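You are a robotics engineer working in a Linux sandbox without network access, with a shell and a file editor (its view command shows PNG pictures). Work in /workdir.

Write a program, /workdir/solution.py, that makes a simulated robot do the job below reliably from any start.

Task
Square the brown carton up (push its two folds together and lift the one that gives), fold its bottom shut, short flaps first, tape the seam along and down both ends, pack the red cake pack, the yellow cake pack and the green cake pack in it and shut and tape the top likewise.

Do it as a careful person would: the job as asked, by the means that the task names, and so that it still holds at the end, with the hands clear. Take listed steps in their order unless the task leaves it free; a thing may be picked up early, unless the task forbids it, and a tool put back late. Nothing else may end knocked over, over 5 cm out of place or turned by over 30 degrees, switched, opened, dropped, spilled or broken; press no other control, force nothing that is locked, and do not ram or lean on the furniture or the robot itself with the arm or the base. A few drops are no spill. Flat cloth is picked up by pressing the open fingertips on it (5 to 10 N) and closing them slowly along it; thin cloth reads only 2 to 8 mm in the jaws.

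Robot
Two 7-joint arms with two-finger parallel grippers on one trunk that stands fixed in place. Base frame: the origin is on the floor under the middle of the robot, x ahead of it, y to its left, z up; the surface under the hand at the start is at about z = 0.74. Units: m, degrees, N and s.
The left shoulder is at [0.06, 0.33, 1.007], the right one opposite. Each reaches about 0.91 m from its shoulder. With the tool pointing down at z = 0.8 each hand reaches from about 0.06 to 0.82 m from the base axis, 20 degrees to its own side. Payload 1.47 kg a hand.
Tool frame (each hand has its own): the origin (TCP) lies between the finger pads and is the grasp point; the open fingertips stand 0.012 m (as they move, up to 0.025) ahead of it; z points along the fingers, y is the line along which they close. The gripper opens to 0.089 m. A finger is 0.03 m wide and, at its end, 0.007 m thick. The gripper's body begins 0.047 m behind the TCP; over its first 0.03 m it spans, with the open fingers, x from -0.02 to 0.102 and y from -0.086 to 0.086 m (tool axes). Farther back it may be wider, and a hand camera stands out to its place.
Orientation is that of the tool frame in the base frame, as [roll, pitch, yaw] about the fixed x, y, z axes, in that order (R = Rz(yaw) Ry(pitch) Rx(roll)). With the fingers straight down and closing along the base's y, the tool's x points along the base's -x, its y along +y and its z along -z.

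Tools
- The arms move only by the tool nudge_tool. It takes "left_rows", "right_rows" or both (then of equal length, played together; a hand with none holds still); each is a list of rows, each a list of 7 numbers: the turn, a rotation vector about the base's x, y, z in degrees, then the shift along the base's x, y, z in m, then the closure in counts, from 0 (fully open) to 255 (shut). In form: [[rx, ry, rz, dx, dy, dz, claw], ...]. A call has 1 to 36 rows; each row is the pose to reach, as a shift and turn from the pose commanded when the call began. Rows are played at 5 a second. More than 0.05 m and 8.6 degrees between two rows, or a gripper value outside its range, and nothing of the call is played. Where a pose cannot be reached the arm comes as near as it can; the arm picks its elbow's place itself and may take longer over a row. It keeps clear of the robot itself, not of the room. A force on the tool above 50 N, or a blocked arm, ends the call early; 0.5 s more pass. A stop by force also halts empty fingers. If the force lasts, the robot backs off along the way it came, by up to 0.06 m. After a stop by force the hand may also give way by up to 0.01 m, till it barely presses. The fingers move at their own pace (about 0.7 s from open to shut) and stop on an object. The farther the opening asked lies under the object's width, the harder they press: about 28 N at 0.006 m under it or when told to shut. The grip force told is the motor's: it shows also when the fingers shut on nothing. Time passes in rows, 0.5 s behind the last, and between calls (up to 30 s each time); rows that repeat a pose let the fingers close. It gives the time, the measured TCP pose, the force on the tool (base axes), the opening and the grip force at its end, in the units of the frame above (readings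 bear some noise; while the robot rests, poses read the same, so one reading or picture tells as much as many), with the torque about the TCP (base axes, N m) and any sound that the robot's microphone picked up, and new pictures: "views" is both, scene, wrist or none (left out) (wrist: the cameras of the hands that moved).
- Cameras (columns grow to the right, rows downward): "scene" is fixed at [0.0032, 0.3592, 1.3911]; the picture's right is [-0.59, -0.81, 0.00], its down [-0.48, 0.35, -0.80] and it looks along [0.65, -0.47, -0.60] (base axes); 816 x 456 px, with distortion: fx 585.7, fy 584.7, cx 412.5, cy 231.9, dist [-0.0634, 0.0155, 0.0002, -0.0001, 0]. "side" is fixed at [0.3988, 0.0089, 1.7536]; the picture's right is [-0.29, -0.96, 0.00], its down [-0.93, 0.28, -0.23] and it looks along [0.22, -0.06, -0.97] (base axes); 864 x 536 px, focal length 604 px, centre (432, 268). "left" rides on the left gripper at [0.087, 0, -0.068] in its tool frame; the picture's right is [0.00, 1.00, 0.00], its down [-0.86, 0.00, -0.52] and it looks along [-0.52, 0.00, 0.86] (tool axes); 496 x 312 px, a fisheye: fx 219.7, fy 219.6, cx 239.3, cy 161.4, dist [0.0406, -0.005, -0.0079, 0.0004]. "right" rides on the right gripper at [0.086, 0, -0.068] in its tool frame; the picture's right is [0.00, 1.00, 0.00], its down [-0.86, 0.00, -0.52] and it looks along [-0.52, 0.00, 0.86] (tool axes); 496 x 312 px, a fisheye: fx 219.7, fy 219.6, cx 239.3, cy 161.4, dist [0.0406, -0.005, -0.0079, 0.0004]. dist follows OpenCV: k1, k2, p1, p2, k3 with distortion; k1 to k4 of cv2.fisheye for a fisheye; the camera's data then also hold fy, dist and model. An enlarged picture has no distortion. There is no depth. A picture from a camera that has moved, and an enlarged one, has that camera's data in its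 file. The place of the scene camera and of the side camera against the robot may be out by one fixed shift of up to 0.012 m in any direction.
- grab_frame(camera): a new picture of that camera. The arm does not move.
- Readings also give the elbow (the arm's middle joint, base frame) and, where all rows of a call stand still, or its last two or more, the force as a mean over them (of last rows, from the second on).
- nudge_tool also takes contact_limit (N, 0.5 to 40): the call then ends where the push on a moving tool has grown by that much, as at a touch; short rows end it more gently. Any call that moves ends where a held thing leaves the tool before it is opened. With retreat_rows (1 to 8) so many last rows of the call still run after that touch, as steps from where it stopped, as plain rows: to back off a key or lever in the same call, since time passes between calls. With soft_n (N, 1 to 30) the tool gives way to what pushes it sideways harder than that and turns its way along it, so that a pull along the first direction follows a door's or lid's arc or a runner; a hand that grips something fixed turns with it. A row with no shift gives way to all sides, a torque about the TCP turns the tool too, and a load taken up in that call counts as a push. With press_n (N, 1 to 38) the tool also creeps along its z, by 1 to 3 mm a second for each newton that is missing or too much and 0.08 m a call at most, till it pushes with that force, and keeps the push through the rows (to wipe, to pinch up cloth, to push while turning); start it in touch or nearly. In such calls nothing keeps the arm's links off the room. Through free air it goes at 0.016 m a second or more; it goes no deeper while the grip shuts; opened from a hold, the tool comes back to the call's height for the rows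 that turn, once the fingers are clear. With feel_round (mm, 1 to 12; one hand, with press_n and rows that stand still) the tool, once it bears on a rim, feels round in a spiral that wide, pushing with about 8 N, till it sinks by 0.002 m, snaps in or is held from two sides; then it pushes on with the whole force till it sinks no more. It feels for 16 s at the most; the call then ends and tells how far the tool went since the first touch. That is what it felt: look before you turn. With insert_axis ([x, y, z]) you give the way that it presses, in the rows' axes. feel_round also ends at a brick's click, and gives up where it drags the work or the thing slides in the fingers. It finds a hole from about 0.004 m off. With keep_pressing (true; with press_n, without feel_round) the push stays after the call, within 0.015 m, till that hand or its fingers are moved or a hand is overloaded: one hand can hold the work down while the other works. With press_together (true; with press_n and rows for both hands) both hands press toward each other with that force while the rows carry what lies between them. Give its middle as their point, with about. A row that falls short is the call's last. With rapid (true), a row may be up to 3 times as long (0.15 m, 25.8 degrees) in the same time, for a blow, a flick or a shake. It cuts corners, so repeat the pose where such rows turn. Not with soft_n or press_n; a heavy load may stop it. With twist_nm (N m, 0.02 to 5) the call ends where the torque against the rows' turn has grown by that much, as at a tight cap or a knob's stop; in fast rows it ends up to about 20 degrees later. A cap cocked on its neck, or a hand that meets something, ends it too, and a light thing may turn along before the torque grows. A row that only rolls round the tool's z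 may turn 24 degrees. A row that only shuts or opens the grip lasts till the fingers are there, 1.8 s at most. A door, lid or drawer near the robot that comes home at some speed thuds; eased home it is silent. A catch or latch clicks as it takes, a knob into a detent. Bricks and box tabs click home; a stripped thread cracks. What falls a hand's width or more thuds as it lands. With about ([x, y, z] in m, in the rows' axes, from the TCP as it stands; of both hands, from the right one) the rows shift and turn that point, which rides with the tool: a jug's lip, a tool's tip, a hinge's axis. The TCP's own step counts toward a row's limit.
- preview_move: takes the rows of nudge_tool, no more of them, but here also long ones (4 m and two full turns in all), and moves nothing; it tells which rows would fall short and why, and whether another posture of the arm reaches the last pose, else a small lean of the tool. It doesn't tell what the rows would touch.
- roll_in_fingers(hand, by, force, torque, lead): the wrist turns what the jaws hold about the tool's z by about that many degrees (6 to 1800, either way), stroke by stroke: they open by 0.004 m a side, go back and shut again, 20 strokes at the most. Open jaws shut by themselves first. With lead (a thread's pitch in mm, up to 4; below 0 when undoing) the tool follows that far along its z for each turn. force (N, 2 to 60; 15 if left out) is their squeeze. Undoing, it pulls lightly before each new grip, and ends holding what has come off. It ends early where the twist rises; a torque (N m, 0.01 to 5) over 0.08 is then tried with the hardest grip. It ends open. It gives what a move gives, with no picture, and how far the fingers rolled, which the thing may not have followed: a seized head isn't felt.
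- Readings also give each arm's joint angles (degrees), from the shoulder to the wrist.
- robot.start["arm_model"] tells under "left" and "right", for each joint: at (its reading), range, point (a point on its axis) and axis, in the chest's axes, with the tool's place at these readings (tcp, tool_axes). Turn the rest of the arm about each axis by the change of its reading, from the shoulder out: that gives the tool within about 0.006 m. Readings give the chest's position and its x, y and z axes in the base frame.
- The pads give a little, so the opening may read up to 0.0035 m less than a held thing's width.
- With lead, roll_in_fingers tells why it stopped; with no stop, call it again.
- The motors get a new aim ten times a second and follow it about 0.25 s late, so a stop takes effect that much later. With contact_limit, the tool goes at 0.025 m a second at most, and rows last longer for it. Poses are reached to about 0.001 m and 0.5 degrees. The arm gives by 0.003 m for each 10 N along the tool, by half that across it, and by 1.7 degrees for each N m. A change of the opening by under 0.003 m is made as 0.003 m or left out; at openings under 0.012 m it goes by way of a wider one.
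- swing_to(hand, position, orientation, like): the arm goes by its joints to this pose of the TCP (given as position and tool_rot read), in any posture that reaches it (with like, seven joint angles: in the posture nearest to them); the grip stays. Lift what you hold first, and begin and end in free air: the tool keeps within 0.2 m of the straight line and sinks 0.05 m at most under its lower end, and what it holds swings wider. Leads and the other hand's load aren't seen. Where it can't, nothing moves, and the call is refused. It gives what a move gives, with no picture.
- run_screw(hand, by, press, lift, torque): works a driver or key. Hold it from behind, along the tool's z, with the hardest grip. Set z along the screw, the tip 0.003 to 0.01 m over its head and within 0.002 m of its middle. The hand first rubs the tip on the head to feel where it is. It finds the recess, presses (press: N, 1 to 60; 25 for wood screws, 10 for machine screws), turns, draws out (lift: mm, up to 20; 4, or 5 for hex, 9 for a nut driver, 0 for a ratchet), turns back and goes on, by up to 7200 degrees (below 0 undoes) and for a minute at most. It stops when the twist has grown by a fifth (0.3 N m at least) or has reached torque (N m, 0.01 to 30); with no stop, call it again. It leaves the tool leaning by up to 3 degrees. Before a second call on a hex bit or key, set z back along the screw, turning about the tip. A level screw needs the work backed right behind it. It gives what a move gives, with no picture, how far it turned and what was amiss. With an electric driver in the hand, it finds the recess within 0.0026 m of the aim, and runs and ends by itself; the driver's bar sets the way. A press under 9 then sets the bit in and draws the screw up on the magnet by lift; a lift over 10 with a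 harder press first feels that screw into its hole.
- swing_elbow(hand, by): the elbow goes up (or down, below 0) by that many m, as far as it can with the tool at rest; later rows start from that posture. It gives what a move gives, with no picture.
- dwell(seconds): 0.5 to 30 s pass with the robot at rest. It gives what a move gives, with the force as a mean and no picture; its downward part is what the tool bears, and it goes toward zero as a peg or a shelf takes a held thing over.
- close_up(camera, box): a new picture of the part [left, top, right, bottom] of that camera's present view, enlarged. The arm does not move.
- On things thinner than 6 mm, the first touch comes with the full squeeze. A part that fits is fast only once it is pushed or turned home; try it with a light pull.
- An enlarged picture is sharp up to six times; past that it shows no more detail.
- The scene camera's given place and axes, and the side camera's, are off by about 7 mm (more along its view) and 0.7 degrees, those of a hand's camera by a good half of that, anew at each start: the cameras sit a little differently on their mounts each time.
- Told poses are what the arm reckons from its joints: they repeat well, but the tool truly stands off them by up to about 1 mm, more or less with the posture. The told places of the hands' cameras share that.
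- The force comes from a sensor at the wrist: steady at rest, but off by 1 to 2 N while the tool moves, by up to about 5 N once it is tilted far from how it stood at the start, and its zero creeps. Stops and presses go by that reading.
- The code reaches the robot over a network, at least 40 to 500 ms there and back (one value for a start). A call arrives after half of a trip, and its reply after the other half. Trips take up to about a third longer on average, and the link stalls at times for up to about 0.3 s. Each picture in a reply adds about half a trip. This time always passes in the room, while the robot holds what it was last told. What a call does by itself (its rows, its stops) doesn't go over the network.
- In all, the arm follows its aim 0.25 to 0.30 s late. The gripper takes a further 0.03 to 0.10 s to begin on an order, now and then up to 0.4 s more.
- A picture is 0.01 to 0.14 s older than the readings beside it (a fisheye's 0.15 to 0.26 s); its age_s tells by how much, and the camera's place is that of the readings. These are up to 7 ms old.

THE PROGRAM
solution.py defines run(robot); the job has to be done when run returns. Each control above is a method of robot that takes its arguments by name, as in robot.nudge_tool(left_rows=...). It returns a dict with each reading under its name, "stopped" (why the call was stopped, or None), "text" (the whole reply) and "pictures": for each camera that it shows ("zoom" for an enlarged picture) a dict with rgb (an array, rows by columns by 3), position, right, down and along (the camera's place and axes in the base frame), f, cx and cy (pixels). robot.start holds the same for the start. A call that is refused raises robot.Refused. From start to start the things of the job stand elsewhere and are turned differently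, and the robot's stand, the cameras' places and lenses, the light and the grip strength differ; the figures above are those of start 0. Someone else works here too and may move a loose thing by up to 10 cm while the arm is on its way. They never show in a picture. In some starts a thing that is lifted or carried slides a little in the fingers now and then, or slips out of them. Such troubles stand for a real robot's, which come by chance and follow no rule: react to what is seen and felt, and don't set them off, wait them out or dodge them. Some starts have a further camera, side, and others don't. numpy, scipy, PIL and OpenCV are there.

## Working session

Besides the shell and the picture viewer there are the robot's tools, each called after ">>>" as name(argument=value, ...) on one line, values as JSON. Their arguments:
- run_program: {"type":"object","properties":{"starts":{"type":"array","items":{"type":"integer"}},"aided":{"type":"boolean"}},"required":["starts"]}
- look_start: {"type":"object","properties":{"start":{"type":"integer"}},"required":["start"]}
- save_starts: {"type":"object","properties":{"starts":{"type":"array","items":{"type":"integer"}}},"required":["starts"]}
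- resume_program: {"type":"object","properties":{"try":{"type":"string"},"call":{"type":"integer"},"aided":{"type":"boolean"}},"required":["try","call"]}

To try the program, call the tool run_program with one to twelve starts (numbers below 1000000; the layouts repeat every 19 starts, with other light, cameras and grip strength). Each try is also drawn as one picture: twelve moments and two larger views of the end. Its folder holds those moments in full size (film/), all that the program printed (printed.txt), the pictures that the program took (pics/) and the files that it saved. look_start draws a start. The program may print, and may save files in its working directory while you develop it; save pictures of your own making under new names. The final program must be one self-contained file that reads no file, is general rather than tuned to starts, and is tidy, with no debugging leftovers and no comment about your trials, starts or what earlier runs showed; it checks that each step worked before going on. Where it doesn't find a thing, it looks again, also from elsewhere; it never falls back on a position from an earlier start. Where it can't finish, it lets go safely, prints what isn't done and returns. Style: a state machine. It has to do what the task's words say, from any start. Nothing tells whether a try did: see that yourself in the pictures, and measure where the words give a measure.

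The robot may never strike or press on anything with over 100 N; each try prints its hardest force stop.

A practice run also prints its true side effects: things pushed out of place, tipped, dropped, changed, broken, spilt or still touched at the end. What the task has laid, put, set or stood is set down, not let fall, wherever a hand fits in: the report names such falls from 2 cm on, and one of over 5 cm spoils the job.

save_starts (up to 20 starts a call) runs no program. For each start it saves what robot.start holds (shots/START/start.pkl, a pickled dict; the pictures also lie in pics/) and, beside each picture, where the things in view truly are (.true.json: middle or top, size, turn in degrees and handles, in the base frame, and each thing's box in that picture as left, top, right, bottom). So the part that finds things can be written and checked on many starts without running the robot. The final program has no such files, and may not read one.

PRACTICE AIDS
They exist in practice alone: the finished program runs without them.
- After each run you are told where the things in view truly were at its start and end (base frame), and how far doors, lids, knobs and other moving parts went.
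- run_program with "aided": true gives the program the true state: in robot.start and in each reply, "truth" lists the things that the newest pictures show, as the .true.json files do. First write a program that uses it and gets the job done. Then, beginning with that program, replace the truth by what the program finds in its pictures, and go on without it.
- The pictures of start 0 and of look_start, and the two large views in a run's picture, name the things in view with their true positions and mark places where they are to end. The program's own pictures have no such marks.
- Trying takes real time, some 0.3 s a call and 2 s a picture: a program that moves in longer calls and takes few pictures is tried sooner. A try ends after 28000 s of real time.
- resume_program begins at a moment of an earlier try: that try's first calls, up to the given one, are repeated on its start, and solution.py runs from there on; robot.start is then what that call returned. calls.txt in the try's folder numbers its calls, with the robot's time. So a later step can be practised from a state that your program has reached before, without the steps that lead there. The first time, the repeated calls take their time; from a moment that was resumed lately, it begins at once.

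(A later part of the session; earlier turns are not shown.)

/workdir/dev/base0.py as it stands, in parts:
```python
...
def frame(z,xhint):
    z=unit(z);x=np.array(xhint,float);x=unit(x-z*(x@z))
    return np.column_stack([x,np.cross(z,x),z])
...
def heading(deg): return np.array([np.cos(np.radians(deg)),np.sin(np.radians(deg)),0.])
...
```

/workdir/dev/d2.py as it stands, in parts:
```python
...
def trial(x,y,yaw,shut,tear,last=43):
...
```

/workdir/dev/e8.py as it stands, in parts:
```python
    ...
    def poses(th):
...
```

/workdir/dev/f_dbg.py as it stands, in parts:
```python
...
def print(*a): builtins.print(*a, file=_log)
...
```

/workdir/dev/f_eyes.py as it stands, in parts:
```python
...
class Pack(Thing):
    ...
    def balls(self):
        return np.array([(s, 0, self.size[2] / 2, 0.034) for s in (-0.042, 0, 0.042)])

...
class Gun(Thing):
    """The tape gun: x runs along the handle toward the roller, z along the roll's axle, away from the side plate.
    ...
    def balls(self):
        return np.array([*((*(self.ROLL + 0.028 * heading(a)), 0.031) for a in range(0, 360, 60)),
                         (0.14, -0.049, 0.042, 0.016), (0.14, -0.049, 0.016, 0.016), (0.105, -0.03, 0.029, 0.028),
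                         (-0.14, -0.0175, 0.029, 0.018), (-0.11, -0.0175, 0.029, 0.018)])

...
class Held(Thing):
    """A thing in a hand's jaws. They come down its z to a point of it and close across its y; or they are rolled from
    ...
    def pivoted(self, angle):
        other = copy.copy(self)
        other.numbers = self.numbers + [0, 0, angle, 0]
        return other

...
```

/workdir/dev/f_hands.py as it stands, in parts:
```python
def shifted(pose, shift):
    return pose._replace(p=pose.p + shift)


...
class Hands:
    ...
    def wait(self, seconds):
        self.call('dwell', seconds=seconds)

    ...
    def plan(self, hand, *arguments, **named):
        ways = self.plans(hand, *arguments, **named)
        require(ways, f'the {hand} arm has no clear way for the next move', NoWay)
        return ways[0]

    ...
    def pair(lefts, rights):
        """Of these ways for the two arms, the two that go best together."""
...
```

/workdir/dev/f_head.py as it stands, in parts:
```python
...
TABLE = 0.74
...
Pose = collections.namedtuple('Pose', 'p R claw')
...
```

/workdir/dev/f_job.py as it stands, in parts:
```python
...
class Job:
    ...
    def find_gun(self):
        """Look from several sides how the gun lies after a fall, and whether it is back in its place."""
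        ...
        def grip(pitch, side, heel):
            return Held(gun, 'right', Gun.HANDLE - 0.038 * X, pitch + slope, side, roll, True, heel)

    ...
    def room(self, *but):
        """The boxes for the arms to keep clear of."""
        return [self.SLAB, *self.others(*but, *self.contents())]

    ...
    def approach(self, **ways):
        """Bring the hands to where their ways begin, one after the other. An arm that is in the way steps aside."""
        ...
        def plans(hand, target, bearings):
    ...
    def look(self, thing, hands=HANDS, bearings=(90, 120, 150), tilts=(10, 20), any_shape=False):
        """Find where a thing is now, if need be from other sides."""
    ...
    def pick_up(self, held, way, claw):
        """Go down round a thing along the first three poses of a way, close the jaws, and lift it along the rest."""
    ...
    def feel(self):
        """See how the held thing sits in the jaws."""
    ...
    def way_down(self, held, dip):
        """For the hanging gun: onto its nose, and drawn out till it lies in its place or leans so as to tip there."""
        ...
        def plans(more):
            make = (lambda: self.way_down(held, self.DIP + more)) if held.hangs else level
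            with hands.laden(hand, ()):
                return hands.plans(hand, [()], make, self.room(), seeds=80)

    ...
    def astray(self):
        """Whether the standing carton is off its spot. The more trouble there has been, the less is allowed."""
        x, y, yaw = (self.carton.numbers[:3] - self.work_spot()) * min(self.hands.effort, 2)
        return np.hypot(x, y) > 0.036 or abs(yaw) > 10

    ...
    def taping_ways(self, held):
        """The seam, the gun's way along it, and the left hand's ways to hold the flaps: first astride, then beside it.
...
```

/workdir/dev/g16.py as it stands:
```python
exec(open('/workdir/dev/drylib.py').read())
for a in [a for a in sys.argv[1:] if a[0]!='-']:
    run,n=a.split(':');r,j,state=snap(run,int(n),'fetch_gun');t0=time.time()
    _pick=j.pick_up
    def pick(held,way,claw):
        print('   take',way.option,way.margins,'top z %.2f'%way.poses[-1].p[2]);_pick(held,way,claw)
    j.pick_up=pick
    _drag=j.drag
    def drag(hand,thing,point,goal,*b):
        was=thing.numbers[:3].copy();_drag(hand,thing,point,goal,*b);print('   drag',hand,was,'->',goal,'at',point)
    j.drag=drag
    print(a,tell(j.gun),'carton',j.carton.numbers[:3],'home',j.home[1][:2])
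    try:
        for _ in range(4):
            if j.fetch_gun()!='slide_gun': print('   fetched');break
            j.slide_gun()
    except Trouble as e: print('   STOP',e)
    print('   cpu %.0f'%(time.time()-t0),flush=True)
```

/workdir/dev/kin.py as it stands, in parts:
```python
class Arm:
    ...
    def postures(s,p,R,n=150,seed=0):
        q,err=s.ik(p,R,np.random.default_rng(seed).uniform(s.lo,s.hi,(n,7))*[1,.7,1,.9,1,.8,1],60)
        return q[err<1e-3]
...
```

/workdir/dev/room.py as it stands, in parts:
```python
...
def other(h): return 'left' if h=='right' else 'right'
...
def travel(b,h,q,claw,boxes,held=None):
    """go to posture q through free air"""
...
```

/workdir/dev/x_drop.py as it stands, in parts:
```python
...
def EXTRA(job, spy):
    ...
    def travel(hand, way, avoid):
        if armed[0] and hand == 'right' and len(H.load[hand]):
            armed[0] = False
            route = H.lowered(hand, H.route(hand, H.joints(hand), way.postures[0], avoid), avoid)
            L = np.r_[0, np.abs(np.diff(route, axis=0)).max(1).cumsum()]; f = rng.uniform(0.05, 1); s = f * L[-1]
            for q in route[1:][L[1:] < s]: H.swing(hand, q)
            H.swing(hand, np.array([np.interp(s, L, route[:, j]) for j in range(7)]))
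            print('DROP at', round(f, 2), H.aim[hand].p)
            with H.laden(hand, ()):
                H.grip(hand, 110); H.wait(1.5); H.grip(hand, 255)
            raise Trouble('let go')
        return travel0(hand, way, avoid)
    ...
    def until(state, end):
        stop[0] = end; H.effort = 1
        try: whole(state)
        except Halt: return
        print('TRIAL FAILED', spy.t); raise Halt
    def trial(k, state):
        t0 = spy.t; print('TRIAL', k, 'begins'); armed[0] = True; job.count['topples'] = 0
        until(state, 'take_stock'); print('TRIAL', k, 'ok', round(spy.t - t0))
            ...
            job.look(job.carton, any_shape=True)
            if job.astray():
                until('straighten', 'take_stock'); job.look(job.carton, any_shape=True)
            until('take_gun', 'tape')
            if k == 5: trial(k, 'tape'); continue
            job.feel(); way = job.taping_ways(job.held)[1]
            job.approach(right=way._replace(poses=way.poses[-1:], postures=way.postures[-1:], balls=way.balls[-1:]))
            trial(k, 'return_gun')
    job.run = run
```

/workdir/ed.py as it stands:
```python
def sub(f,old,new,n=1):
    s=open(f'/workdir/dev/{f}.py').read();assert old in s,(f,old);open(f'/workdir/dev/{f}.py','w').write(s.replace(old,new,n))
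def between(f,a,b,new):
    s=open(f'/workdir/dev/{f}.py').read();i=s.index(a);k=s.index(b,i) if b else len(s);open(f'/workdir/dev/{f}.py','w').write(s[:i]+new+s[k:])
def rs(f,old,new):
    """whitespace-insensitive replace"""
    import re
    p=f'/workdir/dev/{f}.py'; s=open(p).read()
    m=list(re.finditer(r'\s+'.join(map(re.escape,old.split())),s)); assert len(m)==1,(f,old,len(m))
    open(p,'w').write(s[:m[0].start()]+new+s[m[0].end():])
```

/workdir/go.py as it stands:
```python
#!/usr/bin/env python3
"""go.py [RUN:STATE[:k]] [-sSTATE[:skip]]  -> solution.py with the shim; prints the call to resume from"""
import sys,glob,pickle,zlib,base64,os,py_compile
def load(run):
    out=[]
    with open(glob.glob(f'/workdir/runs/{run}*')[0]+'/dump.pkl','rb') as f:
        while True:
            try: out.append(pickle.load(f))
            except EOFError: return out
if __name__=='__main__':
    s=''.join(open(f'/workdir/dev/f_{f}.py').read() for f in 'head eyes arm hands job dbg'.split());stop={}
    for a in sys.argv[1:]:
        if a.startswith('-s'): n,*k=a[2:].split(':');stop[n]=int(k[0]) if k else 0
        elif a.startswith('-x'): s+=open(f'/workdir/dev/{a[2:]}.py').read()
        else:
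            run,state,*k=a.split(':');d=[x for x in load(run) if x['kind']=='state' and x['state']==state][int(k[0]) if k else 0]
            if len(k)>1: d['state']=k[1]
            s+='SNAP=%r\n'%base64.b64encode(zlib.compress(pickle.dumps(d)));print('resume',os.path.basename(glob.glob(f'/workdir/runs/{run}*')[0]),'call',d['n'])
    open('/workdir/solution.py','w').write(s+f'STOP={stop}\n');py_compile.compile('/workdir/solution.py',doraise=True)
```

```bash
cd /workdir && python3 - <<'EOF'
from ed import *
between('f_job', "        def grip(pitch, side, heel):", "        self.held = self.held.pivoted(dips[-1] - slope)", '''        def grip(pitch, side, heel=0):
            return Held(gun, 'right', Gun.HANDLE - 0.038 * X, pitch + slope, side, roll, True, heel)

        def take(*how):
            arc = grip(*how).arc(axes, origin, dips, 50)
            return [shifted(arc[0], 0.1 * Z), shifted(arc[0], 0.05 * Z), *arc, shifted(arc[-1], 0.08 * Z)]

        def lay(*how):
            return self.way_down(grip(*how).pivoted(dips[-1] - slope), self.DIP)

        grips, heels = ((-25, -10, 5, 15, 30, 40), (-1, 1)), (-55, 55, -125, 125) if abs(roll) == 90 else (0,)
        takes = hands.plans('right', itertools.product(*grips), take, self.room(gun), seeds=40)
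        lays = hands.plans('right', itertools.product(*grips, heels), lay, self.room(gun), seeds=40)
        pairs = [(one, other) for one in takes for other in lays if one.option == other.option[:2]]
        if not pairs:
            return 'slide_gun'
        up, down = max(pairs, key=lambda pair: pair[0].score + pair[1].score - abs(pair[1].option[2]) / 100)
        self.pick_up(grip(*down.option), up, 255)
''')
EOF
sed -n '/def fetch_gun/,/def slide_gun/p' dev/f_job.py
sed -i "s/print('   take',way.option/print('   take',held.heel,way.option/" dev/g16.py
(OMP_NUM_THREADS=1 python3 dev/g16.py 067_start201:459 067_start205:351 067_start212:265 > v/o1.txt 2>&1 &  OMP_NUM_THREADS=1 python3 dev/g16.py 067_start205:541 067_start210:609 067_start93:381 > v/o2.txt 2>&1; wait); cat v/o1.txt v/o2.txt; ./go.py 067_start201:fetch_gun:2 -stake_stock
```

```text
    def fetch_gun(self):
        """Bring the fallen gun back to its place: level if it can be had so, else hanging from its handle's end."""
        hands, gun, (axes, origin) = self.hands, self.gun, self.gun.pose()
        if axes[2, 2] > cos(30) and self.gun_grasps():
            self.pick_up(self.firm_grip(), self.gun_grasps()[0], 255)
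            self.put_back()
            return 'find_gun'
        roll = 90 * np.rint(bearing([axes[2, 2], -axes[2, 1]]) / 90)
        slope = -np.degrees(np.arcsin(axes[2, 0]))
        dips = np.linspace(slope, max(slope, self.DIP), 5)

        def grip(pitch, side, heel=0):
            return Held(gun, 'right', Gun.HANDLE - 0.038 * X, pitch + slope, side, roll, True, heel)

        def take(*how):
            arc = grip(*how).arc(axes, origin, dips, 50)
            return [shifted(arc[0], 0.1 * Z), shifted(arc[0], 0.05 * Z), *arc, shifted(arc[-1], 0.08 * Z)]

        def lay(*how):
            return self.way_down(grip(*how).pivoted(dips[-1] - slope), self.DIP)

        grips, heels = ((-25, -10, 5, 15, 30, 40), (-1, 1)), (-55, 55, -125, 125) if abs(roll) == 90 else (0,)
        takes = hands.plans('right', itertools.product(*grips), take, self.room(gun), seeds=40)
        lays = hands.plans('right', itertools.product(*grips, heels), lay, self.room(gun), seeds=40)
        pairs = [(one, other) for one in takes for other in lays if one.option == other.option[:2]]
        if not pairs:
            return 'slide_gun'
        up, down = max(pairs, key=lambda pair: pair[0].score + pair[1].score - abs(pair[1].option[2]) / 100)
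        self.pick_up(grip(*down.option), up, 255)
        self.held = self.held.pivoted(dips[-1] - slope)
        self.feel()
        self.put_back()
        return 'find_gun'

    def slide_gun(self):
067_start201:459 Gun[ 0.51 -0.18][108.52 -35.77 270.84   0.19] q0.63/196 carton [  0.5   -0.15 -64.5 ] home [ 0.64 -0.6 ]
   take 55 (-25, -1) [0.44 1.26 0.01 1.49] top z 1.29
   fetched
   cpu 6
067_start205:351 Gun[ 0.46 -0.64][  5.52 -10.36  93.51   0.03] q0.55/334 carton [  0.49  -0.16 -70.8 ] home [ 0.67 -0.56]
   take 55 (15, 1) [0.91 1.16 1.5  1.5 ] top z 1.13
   fetched
   cpu 8
067_start212:265 Gun[ 0.71 -0.41][-53.43   0.19   4.42   0.01] q0.87/346 carton [  0.48  -0.14 -61.76] home [ 0.65 -0.58]
   take 0 (15, 1) [0.51 1.23 1.16 1.46] top z 1.11
   fetched
   cpu 6
067_start205:541 Gun[0.59 0.16][149.6  -32.37 275.18   0.05] q0.85/328 carton [  0.4   -0.2  -41.94] home [ 0.66 -0.56]
   drag left [  0.59   0.16 149.6 ] -> [ 0.68 -0.1  79.6 ] at [0.56 0.17 0.88]
   take -55 (40, 1) [1.01 1.5  0.19 1.36] top z 1.15
   fetched
   cpu 17
067_start210:609 Gun[ 0.66 -0.15][ 87.08 -21.86 263.62   0.02] q0.71/185 carton [  0.47  -0.15 -83.38] home [ 0.64 -0.59]
   take 55 (15, 1) [0.94 1.5  1.5  1.45] top z 1.12
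   fetched
   cpu 9
067_start93:381 Gun[ 0.61 -0.35][139.37 -25.3  247.34   0.04] q0.65/219 carton [  0.48  -0.06 -81.72] home [ 0.52 -0.45]
   take 125 (5, -1) [0.84 1.5  1.5  1.5 ] top z 1.12
   fetched
   cpu 5
resume 067_start201 call 459
```

>>> resume_program(try="067_start201", call=459, aided=true)

```text
start 201: the program ran to its end; ended at 881 s after 66 calls; force stops 0; side effects: none; picture: runs/068_start201/film.png
truly, at the start (base frame, m): brown carton middle [0.516, -0.253, 0.742], turned -75.0 degrees; red cake pack middle [0.475, 0.22, 0.759], turned -20.0 degrees; brown carton inside top [0.478, -0.263, 0.823], turned -75.0 degrees; yellow cake pack middle [0.634, -0.013, 0.759], turned -73.0 degrees; green cake pack middle [0.425, -0.033, 0.759], turned -165.0 degrees; brown carton left bottom flap middle [0.43, -0.249, 0.748], turned to 0.0 degrees (shut 90.0, open 0.0); brown carton front bottom flap middle [0.433, -0.274, 0.742], turned to 0.0 degrees (shut 90.0, open 0.0); brown carton left wall middle [0.51, -0.228, 0.748], turned to 2.0 degrees (shut 90.0, open 0.0); brown carton left top flap middle [0.59, -0.208, 0.748], turned to 0.0 degrees (shut 90.0, open 0.0); brown carton front top flap middle [0.6, -0.231, 0.742], turned to 0.0 degrees (shut 90.0, open 0.0); brown carton back bottom flap middle [0.473, -0.429, 0.751], turned to 0.0 degrees (shut 90.0, open 0.0); brown carton back wall middle [0.556, -0.407, 0.751], turned to 178.0 degrees (shut 90.0, open 0.0); brown carton right bottom flap middle [0.483, -0.452, 0.745], turned to -0.0 degrees (shut 90.0, open 0.0); brown carton right wall middle [0.563, -0.432, 0.745], turned to 2.0 degrees (shut 90.0, open 0.0); brown carton back top flap middle [0.64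, -0.386, 0.751], turned to 0.0 degrees (shut 90.0, open 0.0)
truly, at the end (base frame, m): brown carton middle [0.423, -0.17, 0.866], turned -63.0 degrees; red cake pack middle [0.475, 0.22, 0.759], turned -20.0 degrees; brown carton inside top [0.496, -0.133, 0.906], turned -63.0 degrees; yellow cake pack middle [0.662, 0.203, 0.759], turned -72.0 degrees; green cake pack middle [0.43, 0.028, 0.759], turned -152.0 degrees; blue tape gun middle [0.636, -0.602, 0.769], turned 17.0 degrees; brown carton left wall middle [0.449, -0.039, 0.866], turned to 88.5 degrees (shut 90.0, open 0.0); brown carton left bottom flap middle [0.466, -0.076, 0.909], turned to 88.4 degrees (shut 90.0, open 0.0)
truly, parts that move: brown carton left bottom flap turns from 90 (shut) to 0 (open) degrees: 0 at the start, 0 to 123.4 on the way, 88.4 at the end; brown carton front bottom flap turns from 90 (shut) to 0 (open) degrees: 0 at the start, 0 to 90.3 on the way, 52.9 at the end; brown carton left wall turns from 90 (shut) to 0 (open) degrees: 2 at the start, 2 to 134.1 on the way, 88.5 at the end; brown carton left top flap turns from 90 (shut) to 0 (open) degrees: 0 at the start, 0 to 0 on the way, -0 at the end; brown carton front top flap turns from 90 (shut) to 0 (open) degrees: 0 at the start, -0.1 to 7.9 on the way, 0.7 at the end; brown carton back bottom flap turns from 90 (shut) to 0 (open) degrees: 0 at the start, 0 to 90.3 on the way, 53 at the end; brown carton back wall turns from 90 (shut) to 0 (open) degrees: 178 at the start, 45.9 to 178 on the way, 91.5 at the end; brown carton right bottom flap turns from 90 (shut) to 0 (open) degrees: -0 at the start, -0 to 122.2 on the way, 88.4 at the end
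```

```bash
cd /workdir && cat > lg3.sh <<'EOF'
#!/bin/bash
sed -E 's/   true (\[[0-9, ]*\]).*(bb=[0-9]*).*(blue.*)/ true \1 \2 \3/; s/   true (\[[0-9, ]*\]).*(blue.*)/ true \1 \2/' runs/$1*/log.txt | grep -v "   true\|  fit\|swing right\|swing left\|w0.0888" | sed -E 's/ +/ /g' | cut -c1-150
EOF
chmod +x lg3.sh; ./lg3.sh 068; awk '/== tape call/{n++} n==3{print}' runs/067_start201/log.txt | grep -E "heard|DROP|==|true" | sed -E 's/   true (\[[0-9, ]*\]).*(bb=[0-9]*).*/ true \1 \2/; s/ +/ /g' | cut -c1-130 | head -24
```

```text
 fallen Gun[ 0.51 -0.178][108.516 -35.77 270.838 0.186] q0.63/196
== fetch_gun call 459 t=0 cpu=1
 [460] nudge t=772 R[0.262 0.007 1.029] F[ 0.1 0.1 -0.9] w0.0721 g0 
fetch_gun: the tape gun is not where it was
== recover call 468 t=782 cpu=5
== find_gun call 468 t=782 cpu=5
 [471] nudge t=788 R[ 0.546 -0.305 1.246] F[ 0. 0.2 -1.1] w0.0889 g0 
 fallen Gun[ 0.706 -0.618][-49.514 -1.554 -0.722 0.001] q0.90/242
== fetch_gun call 488 t=808 cpu=19
 [489] nudge t=823 R[ 0.528 -0.208 1.246] F[ 0.1 0.2 -1. ] w0.0675 g0 
 true [496] blue[0.705, -0.615, 0.769]-49
 [497] nudge t=837 R[ 0.644 -0.573 0.825] F[-0.1 0.2 -0.9] w0.0675 g0 
 [498] nudge t=840 R[ 0.644 -0.572 0.77 ] F[-0.2 0.4 -0.9] w0.0675 g0 
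 [499] nudge t=841 R[ 0.644 -0.572 0.77 ] F[ 0.2 1.1 -0.5] w0.0220 g24 
 [500] nudge t=843 R[ 0.644 -0.572 0.815] F[ 0.2 0.4 -5.1] w0.0220 g24 
 true [509] blue[0.636, -0.603, 0.812]17/2
 feel [-0. -0. 0.928 0.001] q0.82/84
 [510] nudge t=862 R[ 0.572 -0.639 0.785] F[ 0. 0.2 -5.1] w0.0220 g24 
 [511] nudge t=864 R[ 0.572 -0.639 0.77 ] F[ 0.3 0.1 -3. ] w0.0220 g24 stopped=stopped in row 6 (right hand): the force on the tool changed by as much
 [512] nudge t=866 R[ 0.572 -0.639 0.769] F[ 0.1 0. -0.9] w0.0469 g0 
 [513] nudge t=868 R[ 0.572 -0.639 0.87 ] F[ 0.2 0.1 -1.2] w0.0469 g0 
== find_gun call 513 t=868 cpu=28
 [517] nudge t=874 R[ 0.567 -0.692 1.098] F[ 0.1 0.4 -1. ] w0.0886 g0 
 true [519] blue[0.636, -0.602, 0.769]17
 true [522] blue[0.636, -0.602, 0.769]17
 true [525] blue[0.636, -0.602, 0.769]17
== take_stock call 525 t=881 cpu=38
== end call 525 t=881 cpu=38 Carton[ 0.497 -0.139][-63.5 93. 90. 90. 89.6 89.9] q0.82/577 red[ 0.474 0.22 -199.64 ] q0.96/284 yellow[ 0.661 0.203 -72.
== tape call 380 t=656 cpu=130
 true [382] bb=53
 true [389] bb=53
 true [391] bb=53
 [401] nudge t=681 R[ 0.594 -0.351 1.099] F[ 2.2 -4.8 -5.1] w0.0224 g24 heard=rip
 [407] nudge t=688 R[ 0.592 -0.345 1.112] F[ 1.3 -1.5 1.9] w0.0220 g24 heard=rip
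 [408] nudge t=690 R[ 0.56 -0.278 1.129] F[ 0.5 -0.4 0.5] w0.0220 g23 heard=rip, rip
 [410] nudge t=694 R[ 0.527 -0.208 1.141] F[ 0.6 -0.5 2.4] w0.0220 g24 heard=rip, rip
 [421] nudge t=709 R[ 0.482 -0.117 1.141] F[ 0.5 -0.7 4.7] w0.0220 g24 heard=rip, rip
 [423] nudge t=714 R[ 0.434 -0.016 1.122] F[ 0.4 -0.2 2. ] w0.0220 g23 heard=rip, rip, rip
 [424] nudge t=718 R[0.395 0.066 1.091] F[ 0.1 -0.8 2.1] w0.0220 g24 heard=rip, rip
 [430] nudge t=724 R[0.393 0.071 1.078] F[-1.9 4.6 -4.7] w0.0224 g24 heard=rip
 [433] nudge t=728 R[0.395 0.068 1.036] F[-2. 5.1 -4.9] w0.0227 g24 heard=rip
 [434] nudge t=731 R[0.377 0.106 1.136] F[ 0.4 0.1 -5.6] w0.0220 g24 heard=snap
== return_gun call 435 t=733 cpu=133
DROP at 0.16 [ 0.482 -0.07 1.251]
 [440] nudge t=746 R[ 0.482 -0.07 1.251] F[ 0. 0.1 -1. ] w0.0508 g0 heard=thud
== recover call 442 t=749 cpu=136
== find_gun call 442 t=749 cpu=136
 true [449] bb=90
 true [452] bb=90
 true [459] bb=90
== fetch_gun call 459 t=770 cpu=142
== recover call 459 t=770 cpu=147
```

View /workdir/runs/068_start201/film.png

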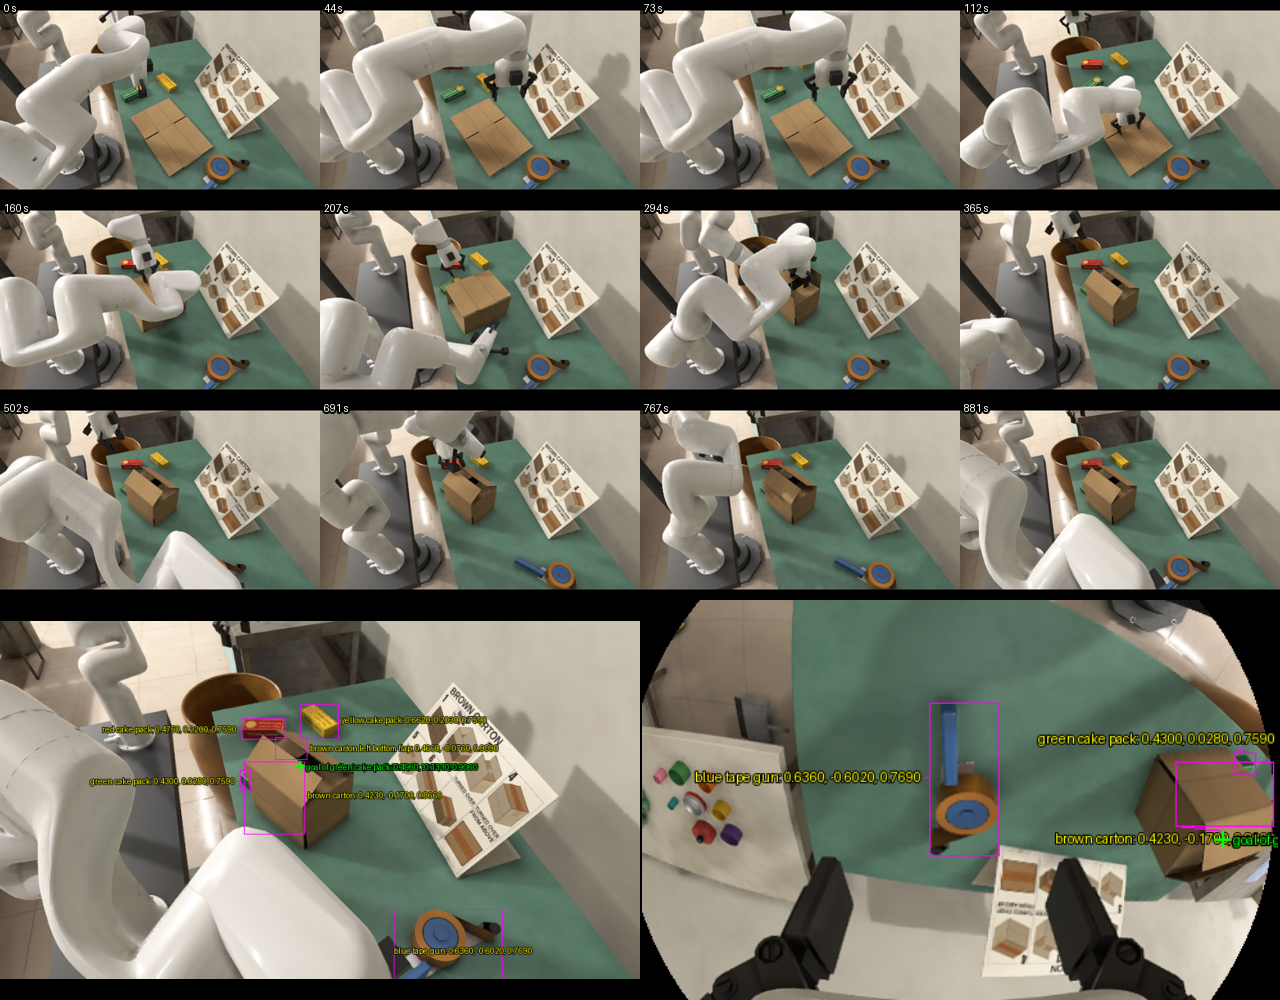

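```bash
cd /workdir; for s in 93 204 217; do grep -B7 Traceback runs/067_start$s/log.txt | cut -c1-250 | tail -7; echo; done; grep -c refused runs/067_start*/log.txt runs/060_start*/log.txt | tr '\n' ' '; grep -h "cannot swing" runs/06[0-4]_start*/{printed,log}.txt runs/05[67]_start*/log.txt 2>/dev/null | sort | uniq -c
```

```text
   true [634] C[ 0.503 -0.132  0.866] O[ 0.502 -0.129] yaw -70.3 up [ 0. -1. -0.] tilt 0.1 th 87.6 bb=90 bt=2 fb=90 lb=90 red[0.449, 0.199, 0.759]-106 yellow[0.598, 0.194, 0.759]-111 green[0.781, 0.057, 0.759]-73 blue[0.69, -0.661, 0.812]-26/2
   feel [-0.001  0.     0.446  0.002] q0.78/85
    plan left (0.03, -40, 60, 180) [0.5 1.5 1.5 1.5] [-23.  49.  63.  91.  22.  55. -96.]
    plan left (0.075, 45, -1) [0.4 1.2 1.5 1.5] [-84.   9. 125. 127.  40.  23. -64.]
      [639] swing t=1336 R[ 0.572 -0.614  0.952] F[-0.3 -0.9  0.8] w0.0000 g21 stopped=stopped (right hand): the held thing left the tool; the commanded pose is now the measured one
      [639] swing right [  78.  -48. -120.  123.  -98.    7.   44.] -> [  56.   28.  -63.  124. -166.    4. -105.] 2.5s gaps 0.030 0.469 GOT [  77.  -25. -112.  124.  -96.    5.    2.]
Traceback (most recent call last):

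runs/067_start200/log.txt:1 runs/067_start201/log.txt:2 runs/067_start202/log.txt:0 runs/067_start204/log.txt:3 runs/067_start205/log.txt:0 runs/067_start208/log.txt:0 runs/067_start210/log.txt:0 runs/067_start212/log.txt:0 runs/067_start214/log.txt:1 runs/067_start216/log.txt:0 runs/067_start217/log.txt:1 runs/067_start93/log.txt:3 runs/060_start57/log.txt:5 runs/060_start58/log.txt:0 runs/060_start59/log.txt:1 runs/060_start60/log.txt:1 runs/060_start61/log.txt:0 runs/060_start62/log.txt:2 runs/060_start65/log.txt:1 runs/060_start67/log.txt:0 runs/060_start71/log.txt:0 runs/060_start72/log.txt:0 runs/060_start74/log.txt:1 runs/060_start75/log.txt:2 
```

```bash
cd /workdir && for s in 93 204; do grep -A4 -B2 refused runs/067_start$s/log.txt | cut -c1-260 | head -9; echo; done; grep -h refused runs/067_start*/log.txt runs/060_start*/log.txt | sed -E 's/[0-9.]+/N/g' | cut -c1-200 | sort | uniq -c
```

```text
    plan left (0.075, 35, 1) [1.4 1.1 1.5 1.5] [-35.  -4.  72. 119.  39.  39. 120.]
      [656] swing left [-89. -17. 106.  86.  36.  84. 106.] -> [-87. -29.  58. 121.  25.  77.  96.] 4.7s gaps 0.190 0.240 GOT [-84. -28.  56. 122.  24.  76.  98.]
      refused swing_to right: it found no way there; nothing moved
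      refused swing_to right: it found no way there; nothing moved
      refused swing_to right: it found no way there; nothing moved
      [661] swing right [  80.   11.  -42.   96.  -46.   86. -150.] -> [  95.   21.  -27.   83.  -50.   83. -139.] 1.1s gaps 0.032 -0.039 GOT [  86.   16.  -33.   89.  -48.   85. -144.]
      [661] swing right [  80.   11.  -42.   96.  -46.   86. -150.] -> [  95.   21.  -27.   83.  -50.   83. -139.] 1.1s gaps 0.032 -0.039 GOT [  86.   16.  -33.   89.  -48.   85. -144.]
      [661] swing right [  80.   11.  -42.   96.  -46.   86. -150.] -> [  95.   21.  -27.   83.  -50.   83. -139.] 1.1s gaps 0.032 -0.039 GOT [  86.   16.  -33.   89.  -48.   85. -144.]
y: job.run(*([snap['state']] if snap else []))

      [1077] swing right [  -4.   24.  -21.  123.  101.   38. -130.] -> [  31.   15.  -54.  116.   36.   33. -153.] 4.6s gaps 0.038 0.361 GOT [  26.   13.  -49.  117.   33.   31. -151.]
      [1078] swing right [  26.   13.  -49.  117.   33.   31. -151.] -> [  68.   12.  -64.   80.   -7.   51. -166.] 1.9s gaps 0.042 0.316 GOT [  62.    9.  -56.   80.  -11.   51. -163.]
      refused swing_to right: it found no way there; nothing moved
      refused swing_to right: it found no way there; nothing moved
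      refused swing_to right: it found no way there; nothing moved
      [1080] swing right [  80.   22.  -51.   77.  -23.   62. -156.] -> [  97.   34.  -45.   72.  -36.   73. -150.] 2.4s gaps 0.035 -0.012 GOT [  88.   27.  -47.   75.  -31.   67. -153.]
      [1080] swing right [  62.    9.  -56.   80.  -11.   51. -163.] -> [  97.   34.  -45.   72.  -36.   73. -150.] 4.1s gaps 0.036 -0.013 GOT [  88.   27.  -47.   75.  -31.   67. -153.]
      [1080] swing right [  62.    9.  -56.   80.  -11.   51. -163.] -> [  97.   34.  -45.   72.  -36.   73. -150.] 4.1s gaps 0.036 -0.013 GOT [  88.   27.  -47.   75.  -31.   67. -153.]
y: job.run(*([snap['state']] if snap else []))

      2       refused swing_to left: it found no way there; nothing moved
     22       refused swing_to right: it found no way there; nothing moved
```

```bash
cd /workdir && python3 - <<'EOF'
from ed import *
sub('x_drop', "            armed[0] = False\n", "            span, armed[0] = armed[0], False\n")
sub('x_drop', "f = rng.uniform(0.05, 1)", "f = rng.uniform(*span)")
between('x_drop', "    def trial(k, state):", "    job.run = run", '''    def trial(k, state, span, topples):
        t0 = spy.t; print('TRIAL', k, 'begins'); armed[0] = span; job.count['topples'] = topples
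        until(state, 'take_stock'); print('TRIAL', k, 'ok', round(spy.t - t0)); armed[0] = False
    def run(state='survey'):
        until(state, 'take_gun')
        trial(1, 'take_gun', (0.8, 1), 2); until('take_stock', 'take_gun')
        until('take_gun', 'return_gun'); trial(2, 'return_gun', (0.35, 0.6), 2)
        for k, span, topples in ((3, (0.75, 1), 0), (4, (0.25, 0.45), 0), (5, (0.15, 0.3), 2), (6, (0.1, 0.22), 0)):
            job.look(job.carton, any_shape=True)
            if job.astray():
                until('straighten', 'take_stock'); job.look(job.carton, any_shape=True)
            until('take_gun', 'tape')
            if k == 3: trial(k, 'tape', span, topples); continue
            try:
                job.feel(); way = job.taping_ways(job.held)[1]
                aside = lambda x, y, f: [Pose(np.array([x, y, TABLE + 0.28]), frame(-Z, heading(f)), 0)]
                H.travel('left', H.plan('left', itertools.product((0.35, 0.45), (0.45, 0.55), range(0, 360, 45)), aside, job.room(), beside=[np.vstack(way.balls)]), job.room())
                job.approach(right=way._replace(poses=way.poses[-1:], postures=way.postures[-1:], balls=way.balls[-1:]))
            except Trouble as e:
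                print('harness:', e); until('recover', 'take_stock'); continue
            trial(k, 'return_gun', span, topples)
''')
sub('x_drop', "H.grip(hand, 110); H.wait(1.5)", "H.grip(hand, 60); H.wait(1.5)")
EOF
cat > trials.sh <<'EOF'
#!/bin/bash
for d in runs/$1_start*; do echo "#### ${d#*start}"; grep -E "^(TRIAL|DROP|[a-z_]+:|letting|Not done|BUG|Trace|== (fetch|topple|slide|find_gun))" $d/log.txt | sed -E 's/== find_gun.*//; s/== (fetch|topple|slide)_gun call ([0-9]*).*/\1\2/; s/^Not done.*/GAVEUP/; s/DROP at ([0-9.]*).*/@\1/; s/TRIAL [0-9] ok/ok/; s/the tape gun //; s/; the commanded.*//' | grep -v "let go$\|^$" | cut -c1-90 | tr '\n' '|' | sed 's/|TRIAL \([0-9]\) begins/\n T\1/g'; echo; done
EOF
chmod +x trials.sh; ./go.py -xx_drop && echo built
```

```text
built
```

>>> run_program(starts=[228,230,231,232,234,237,239,241,242,244,245,248], aided=true)

```text
start 228: the program ran to its end; ended at 1186 s after 516 calls; force stops 0; side effects: order is still touched; picture: runs/069_start228/film.png
truly, at the start (base frame, m): red cake pack middle [0.583, 0.136, 0.759], turned -107.0 degrees; brown carton inside top [0.547, -0.15, 0.823], turned -117.0 degrees; yellow cake pack middle [0.624, 0.28, 0.759], turned -2.0 degrees; green cake pack middle [0.728, 0.133, 0.759], turned 178.0 degrees; brown carton back bottom flap middle [0.433, -0.271, 0.751], turned to 0.0 degrees (shut 90.0, open 0.0); brown carton front bottom flap middle [0.506, -0.128, 0.742], turned to 0.0 degrees (shut 90.0, open 0.0); brown carton right bottom flap middle [0.425, -0.295, 0.745], turned to -0.0 degrees (shut 90.0, open 0.0); brown carton left bottom flap middle [0.521, -0.108, 0.748], turned to 0.0 degrees (shut 90.0, open 0.0); brown carton back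 wall middle [0.51, -0.31, 0.751], turned to 178.0 degrees (shut 90.0, open 0.0); brown carton right wall middle [0.498, -0.333, 0.745], turned to 2.0 degrees (shut 90.0, open 0.0); brown carton left wall middle [0.594, -0.145, 0.748], turned to 2.0 degrees (shut 90.0, open 0.0); brown carton back top flap middle [0.587, -0.349, 0.751], turned to 0.0 degrees (shut 90.0, open 0.0); brown carton right top flap middle [0.572, -0.37, 0.745], turned to -0.0 degrees (shut 90.0, open 0.0); brown carton left top flap middle [0.668, -0.183, 0.748], turned to 0.0 degrees (shut 90.0, open 0.0); brown carton front top flap middle [0.66, -0.207, 0.742], turned to 0.0 degrees (shut 90.0, open 0.0)
truly, at the end (base frame, m): red cake pack middle [0.583, 0.136, 0.759], turned -107.0 degrees; brown carton inside top [0.21, -0.225, 0.808], turned -90.0 degrees; yellow cake pack middle [0.624, 0.28, 0.759], turned -2.0 degrees; green cake pack middle [0.729, 0.139, 0.759], turned 176.0 degrees
truly, parts that move: brown carton back bottom flap turns from 90 (shut) to 0 (open) degrees: 0 at the start, 0 to 90.3 on the way, 89.8 at the end; brown carton front bottom flap turns from 90 (shut) to 0 (open) degrees: 0 at the start, 0 to 90.3 on the way, 89.8 at the end; brown carton right bottom flap turns from 90 (shut) to 0 (open) degrees: -0 at the start, -0 to 122.4 on the way, 89.7 at the end; brown carton left bottom flap turns from 90 (shut) to 0 (open) degrees: 0 at the start, 0 to 121.4 on the way, 89.7 at the end; brown carton back wall turns from 90 (shut) to 0 (open) degrees: 178 at the start, 45 to 178 on the way, 91.5 at the end; brown carton right wall turns from 90 (shut) to 0 (open) degrees: 2 at the start, 2 to 135 on the way, 88.5 at the end; brown carton left wall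 turns from 90 (shut) to 0 (open) degrees: 2 at the start, 2 to 135 on the way, 88.5 at the end; brown carton back top flap turns from 90 (shut) to 0 (open) degrees: 0 at the start, -1 to 2.8 on the way, -1 at the end

start 230: the program ran to its end; ended at 1788 s after 845 calls; force stops 0; side effects: none; picture: runs/069_start230/film.png
truly, at the start (base frame, m): brown carton middle [0.546, -0.002, 0.742], turned -95.0 degrees; red cake pack middle [0.411, 0.177, 0.759], turned -67.0 degrees; brown carton inside top [0.507, 0.001, 0.823], turned -95.0 degrees; yellow cake pack middle [0.543, 0.265, 0.759], turned -52.0 degrees; green cake pack middle [0.768, 0.278, 0.759], turned -2.0 degrees; brown carton back bottom flap middle [0.447, -0.154, 0.751], turned to 0.0 degrees (shut 90.0, open 0.0); brown carton front bottom flap middle [0.46, 0.005, 0.742], turned to 0.0 degrees (shut 90.0, open 0.0); brown carton left bottom flap middle [0.466, 0.03, 0.748], turned to 0.0 degrees (shut 90.0, open 0.0); brown carton back wall middle [0.533, -0.162, 0.751], turned to 178.0 degrees (shut 90.0, open 0.0); brown carton left wall middle [0.548, 0.023, 0.748], turned to 2.0 degrees (shut 90.0, open 0.0); brown carton back top flap middle [0.619, -0.169, 0.751], turned to 0.0 degrees (shut 90.0, open 0.0); brown carton left top flap middle [0.63, 0.016, 0.748], turned to 0.0 degrees (shut 90.0, open 0.0); brown carton front top flap middle [0.632, -0.01, 0.742], turned to 0.0 degrees (shut 90.0, open 0.0)
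truly, at the end (base frame, m): brown carton middle [0.375, -0.169, 0.866], turned -78.0 degrees; red cake pack middle [0.411, 0.177, 0.759], turned -67.0 degrees; brown carton inside top [0.455, -0.152, 0.906], turned -78.0 degrees; yellow cake pack middle [0.544, 0.267, 0.759], turned -51.0 degrees; green cake pack middle [0.768, 0.278, 0.759], turned -2.0 degrees; blue tape gun middle [0.577, 0.065, 0.789], turned -71.0 degrees; brown carton left wall middle [0.433, -0.047, 0.866], turned to 89.9 degrees (shut 90.0, open 0.0); brown carton left bottom flap middle [0.441, -0.087, 0.908], turned to 90.0 degrees (shut 90.0, open 0.0); brown carton left top flap middle [0.433, -0.047, 0.784], turned to 0.0 degrees (shut 90.0, open 0.0); brown carton back bottom flap middle [0.496, -0.143, 0.912], turned to 90.3 degrees (shut 90.0, open 0.0); brown carton back wall middle [0.535, -0.134, 0.866], turned to 90.1 degrees (shut 90.0, open 0.0); brown carton front bottom flap middle [0.415, -0.161, 0.912], turned to 90.3 degrees (shut 90.0, open 0.0); brown carton back top flap middle [0.535, -0.135, 0.78], turned to 0.7 degrees (shut 90.0, open 0.0); leaflet middle [0.85, 0.002, 0.873], turned -103.0 degrees; brown carton front top flap middle [0.376, -0.169, 0.78], turned to 0.7 degrees (shut 90.0, open 0.0)
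truly, parts that move: brown carton back bottom flap turns from 90 (shut) to 0 (open) degrees: 0 at the start, 0 to 90.3 on the way, 90.3 at the end; brown carton front bottom flap turns from 90 (shut) to 0 (open) degrees: 0 at the start, 0 to 90.3 on the way, 90.3 at the end; brown carton left bottom flap turns from 90 (shut) to 0 (open) degrees: 0 at the start, 0 to 122.9 on the way, 90 at the end; brown carton back wall turns from 90 (shut) to 0 (open) degrees: 178 at the start, 45 to 178 on the way, 90.1 at the end; brown carton left wall turns from 90 (shut) to 0 (open) degrees: 2 at the start, 2 to 135 on the way, 89.9 at the end; brown carton back top flap turns from 90 (shut) to 0 (open) degrees: 0 at the start, 0 to 2.8 on the way, 0.7 at the end; brown carton left top flap turns from 90 (shut) to 0 (open) degrees: 0 at the start, 0 to 0 on the way, 0 at the end; brown carton front top flap turns from 90 (shut) to 0 (open) degrees: 0 at the start, -0.2 to 3.9 on the way, 0.7 at the end

start 231: the program ran to its end; ended at 1818 s after 769 calls; force stops 0; side effects: none; picture: runs/069_start231/film.png
truly, at the start (base frame, m): brown carton middle [0.478, -0.176, 0.742], turned -103.0 degrees; red cake pack middle [0.702, -0.104, 0.759], turned -126.0 degrees; brown carton inside top [0.439, -0.167, 0.823], turned -103.0 degrees; yellow cake pack middle [0.441, 0.086, 0.759], turned -161.0 degrees; green cake pack middle [0.712, 0.081, 0.759], turned -76.0 degrees; brown carton back bottom flap middle [0.357, -0.311, 0.751], turned to 0.0 degrees (shut 90.0, open 0.0); brown carton back wall middle [0.441, -0.331, 0.751], turned to 178.0 degrees (shut 90.0, open 0.0); brown carton right bottom flap middle [0.355, -0.337, 0.745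], turned to -0.0 degrees (shut 90.0, open 0.0); brown carton front bottom flap middle [0.394, -0.156, 0.742], turned to 0.0 degrees (shut 90.0, open 0.0); brown carton left bottom flap middle [0.403, -0.132, 0.748], turned to 0.0 degrees (shut 90.0, open 0.0); brown carton right wall middle [0.435, -0.356, 0.745], turned to 2.0 degrees (shut 90.0, open 0.0); brown carton left wall middle [0.483, -0.151, 0.748], turned to 2.0 degrees (shut 90.0, open 0.0); brown carton back top flap middle [0.525, -0.351, 0.751], turned to 0.0 degrees (shut 90.0, open 0.0); brown carton right top flap middle [0.515, -0.375, 0.745], turned to -0.0 degrees (shut 90.0, open 0.0); brown carton left top flap middle [0.564, -0.17, 0.748], turned to 0.0 degrees (shut 90.0, open 0.0); brown carton front top flap middle [0.562, -0.196, 0.742], turned to 0.0 degrees (shut 90.0, open 0.0)
truly, at the end (base frame, m): brown carton middle [0.363, -0.21, 0.866], turned -63.0 degrees; red cake pack middle [0.676, -0.023, 0.759], turned -151.0 degrees; brown carton inside top [0.436, -0.173, 0.906], turned -63.0 degrees; yellow cake pack middle [0.429, 0.092, 0.759], turned -155.0 degrees; green cake pack middle [0.719, 0.113, 0.759], turned -79.0 degrees; blue tape gun middle [0.656, 0.059, 0.784], turned 108.0 degrees; brown carton back wall middle [0.509, -0.137, 0.866], turned to 90.5 degrees (shut 90.0, open 0.0); brown carton back bottom flap middle [0.473, -0.155, 0.912], turned to 90.3 degrees (shut 90.0, open 0.0); leaflet middle [0.903, -0.149, 0.873], turned -91.0 degrees; brown carton back top flap middle [0.51, -0.136, 0.78], turned to -1.4 degrees (shut 90.0, open 0.0); brown carton left bottom flap middle [0.406, -0.115, 0.908], turned to 90.0 degrees (shut 90.0, open 0.0); brown carton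 right bottom flap middle [0.467, -0.232, 0.908], turned to 90.0 degrees (shut 90.0, open 0.0); brown carton left wall middle [0.387, -0.079, 0.866], turned to 89.5 degrees (shut 90.0, open 0.0); brown carton front bottom flap middle [0.399, -0.192, 0.912], turned to 90.3 degrees (shut 90.0, open 0.0); brown carton right wall middle [0.485, -0.269, 0.866], turned to 89.5 degrees (shut 90.0, open 0.0); brown carton left top flap middle [0.387, -0.079, 0.784], turned to -0.0 degrees (shut 90.0, open 0.0)
truly, parts that move: brown carton back bottom flap turns from 90 (shut) to 0 (open) degrees: 0 at the start, 0 to 90.3 on the way, 90.3 at the end; brown carton back wall turns from 90 (shut) to 0 (open) degrees: 178 at the start, 45 to 178 on the way, 90.5 at the end; brown carton right bottom flap turns from 90 (shut) to 0 (open) degrees: -0 at the start, -0 to 123.8 on the way, 90 at the end; brown carton front bottom flap turns from 90 (shut) to 0 (open) degrees: 0 at the start, 0 to 90.3 on the way, 90.3 at the end; brown carton left bottom flap turns from 90 (shut) to 0 (open) degrees: 0 at the start, 0 to 121.6 on the way, 90 at the end; brown carton right wall turns from 90 (shut) to 0 (open) degrees: 2 at the start, 2 to 135 on the way, 89.5 at the end; brown carton left wall turns from 90 (shut) to 0 (open) degrees: 2 at the start, 2 to 135 on the way, 89.5 at the end; brown carton back top flap turns from 90 (shut) to 0 (open) degrees: 0 at the start, -1.4 to 2.3 on the way, -1.4 at the end

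start 232: the program ran to its end; ended at 1752 s after 894 calls; force stops 0; side effects: none; picture: runs/069_start232/film.png
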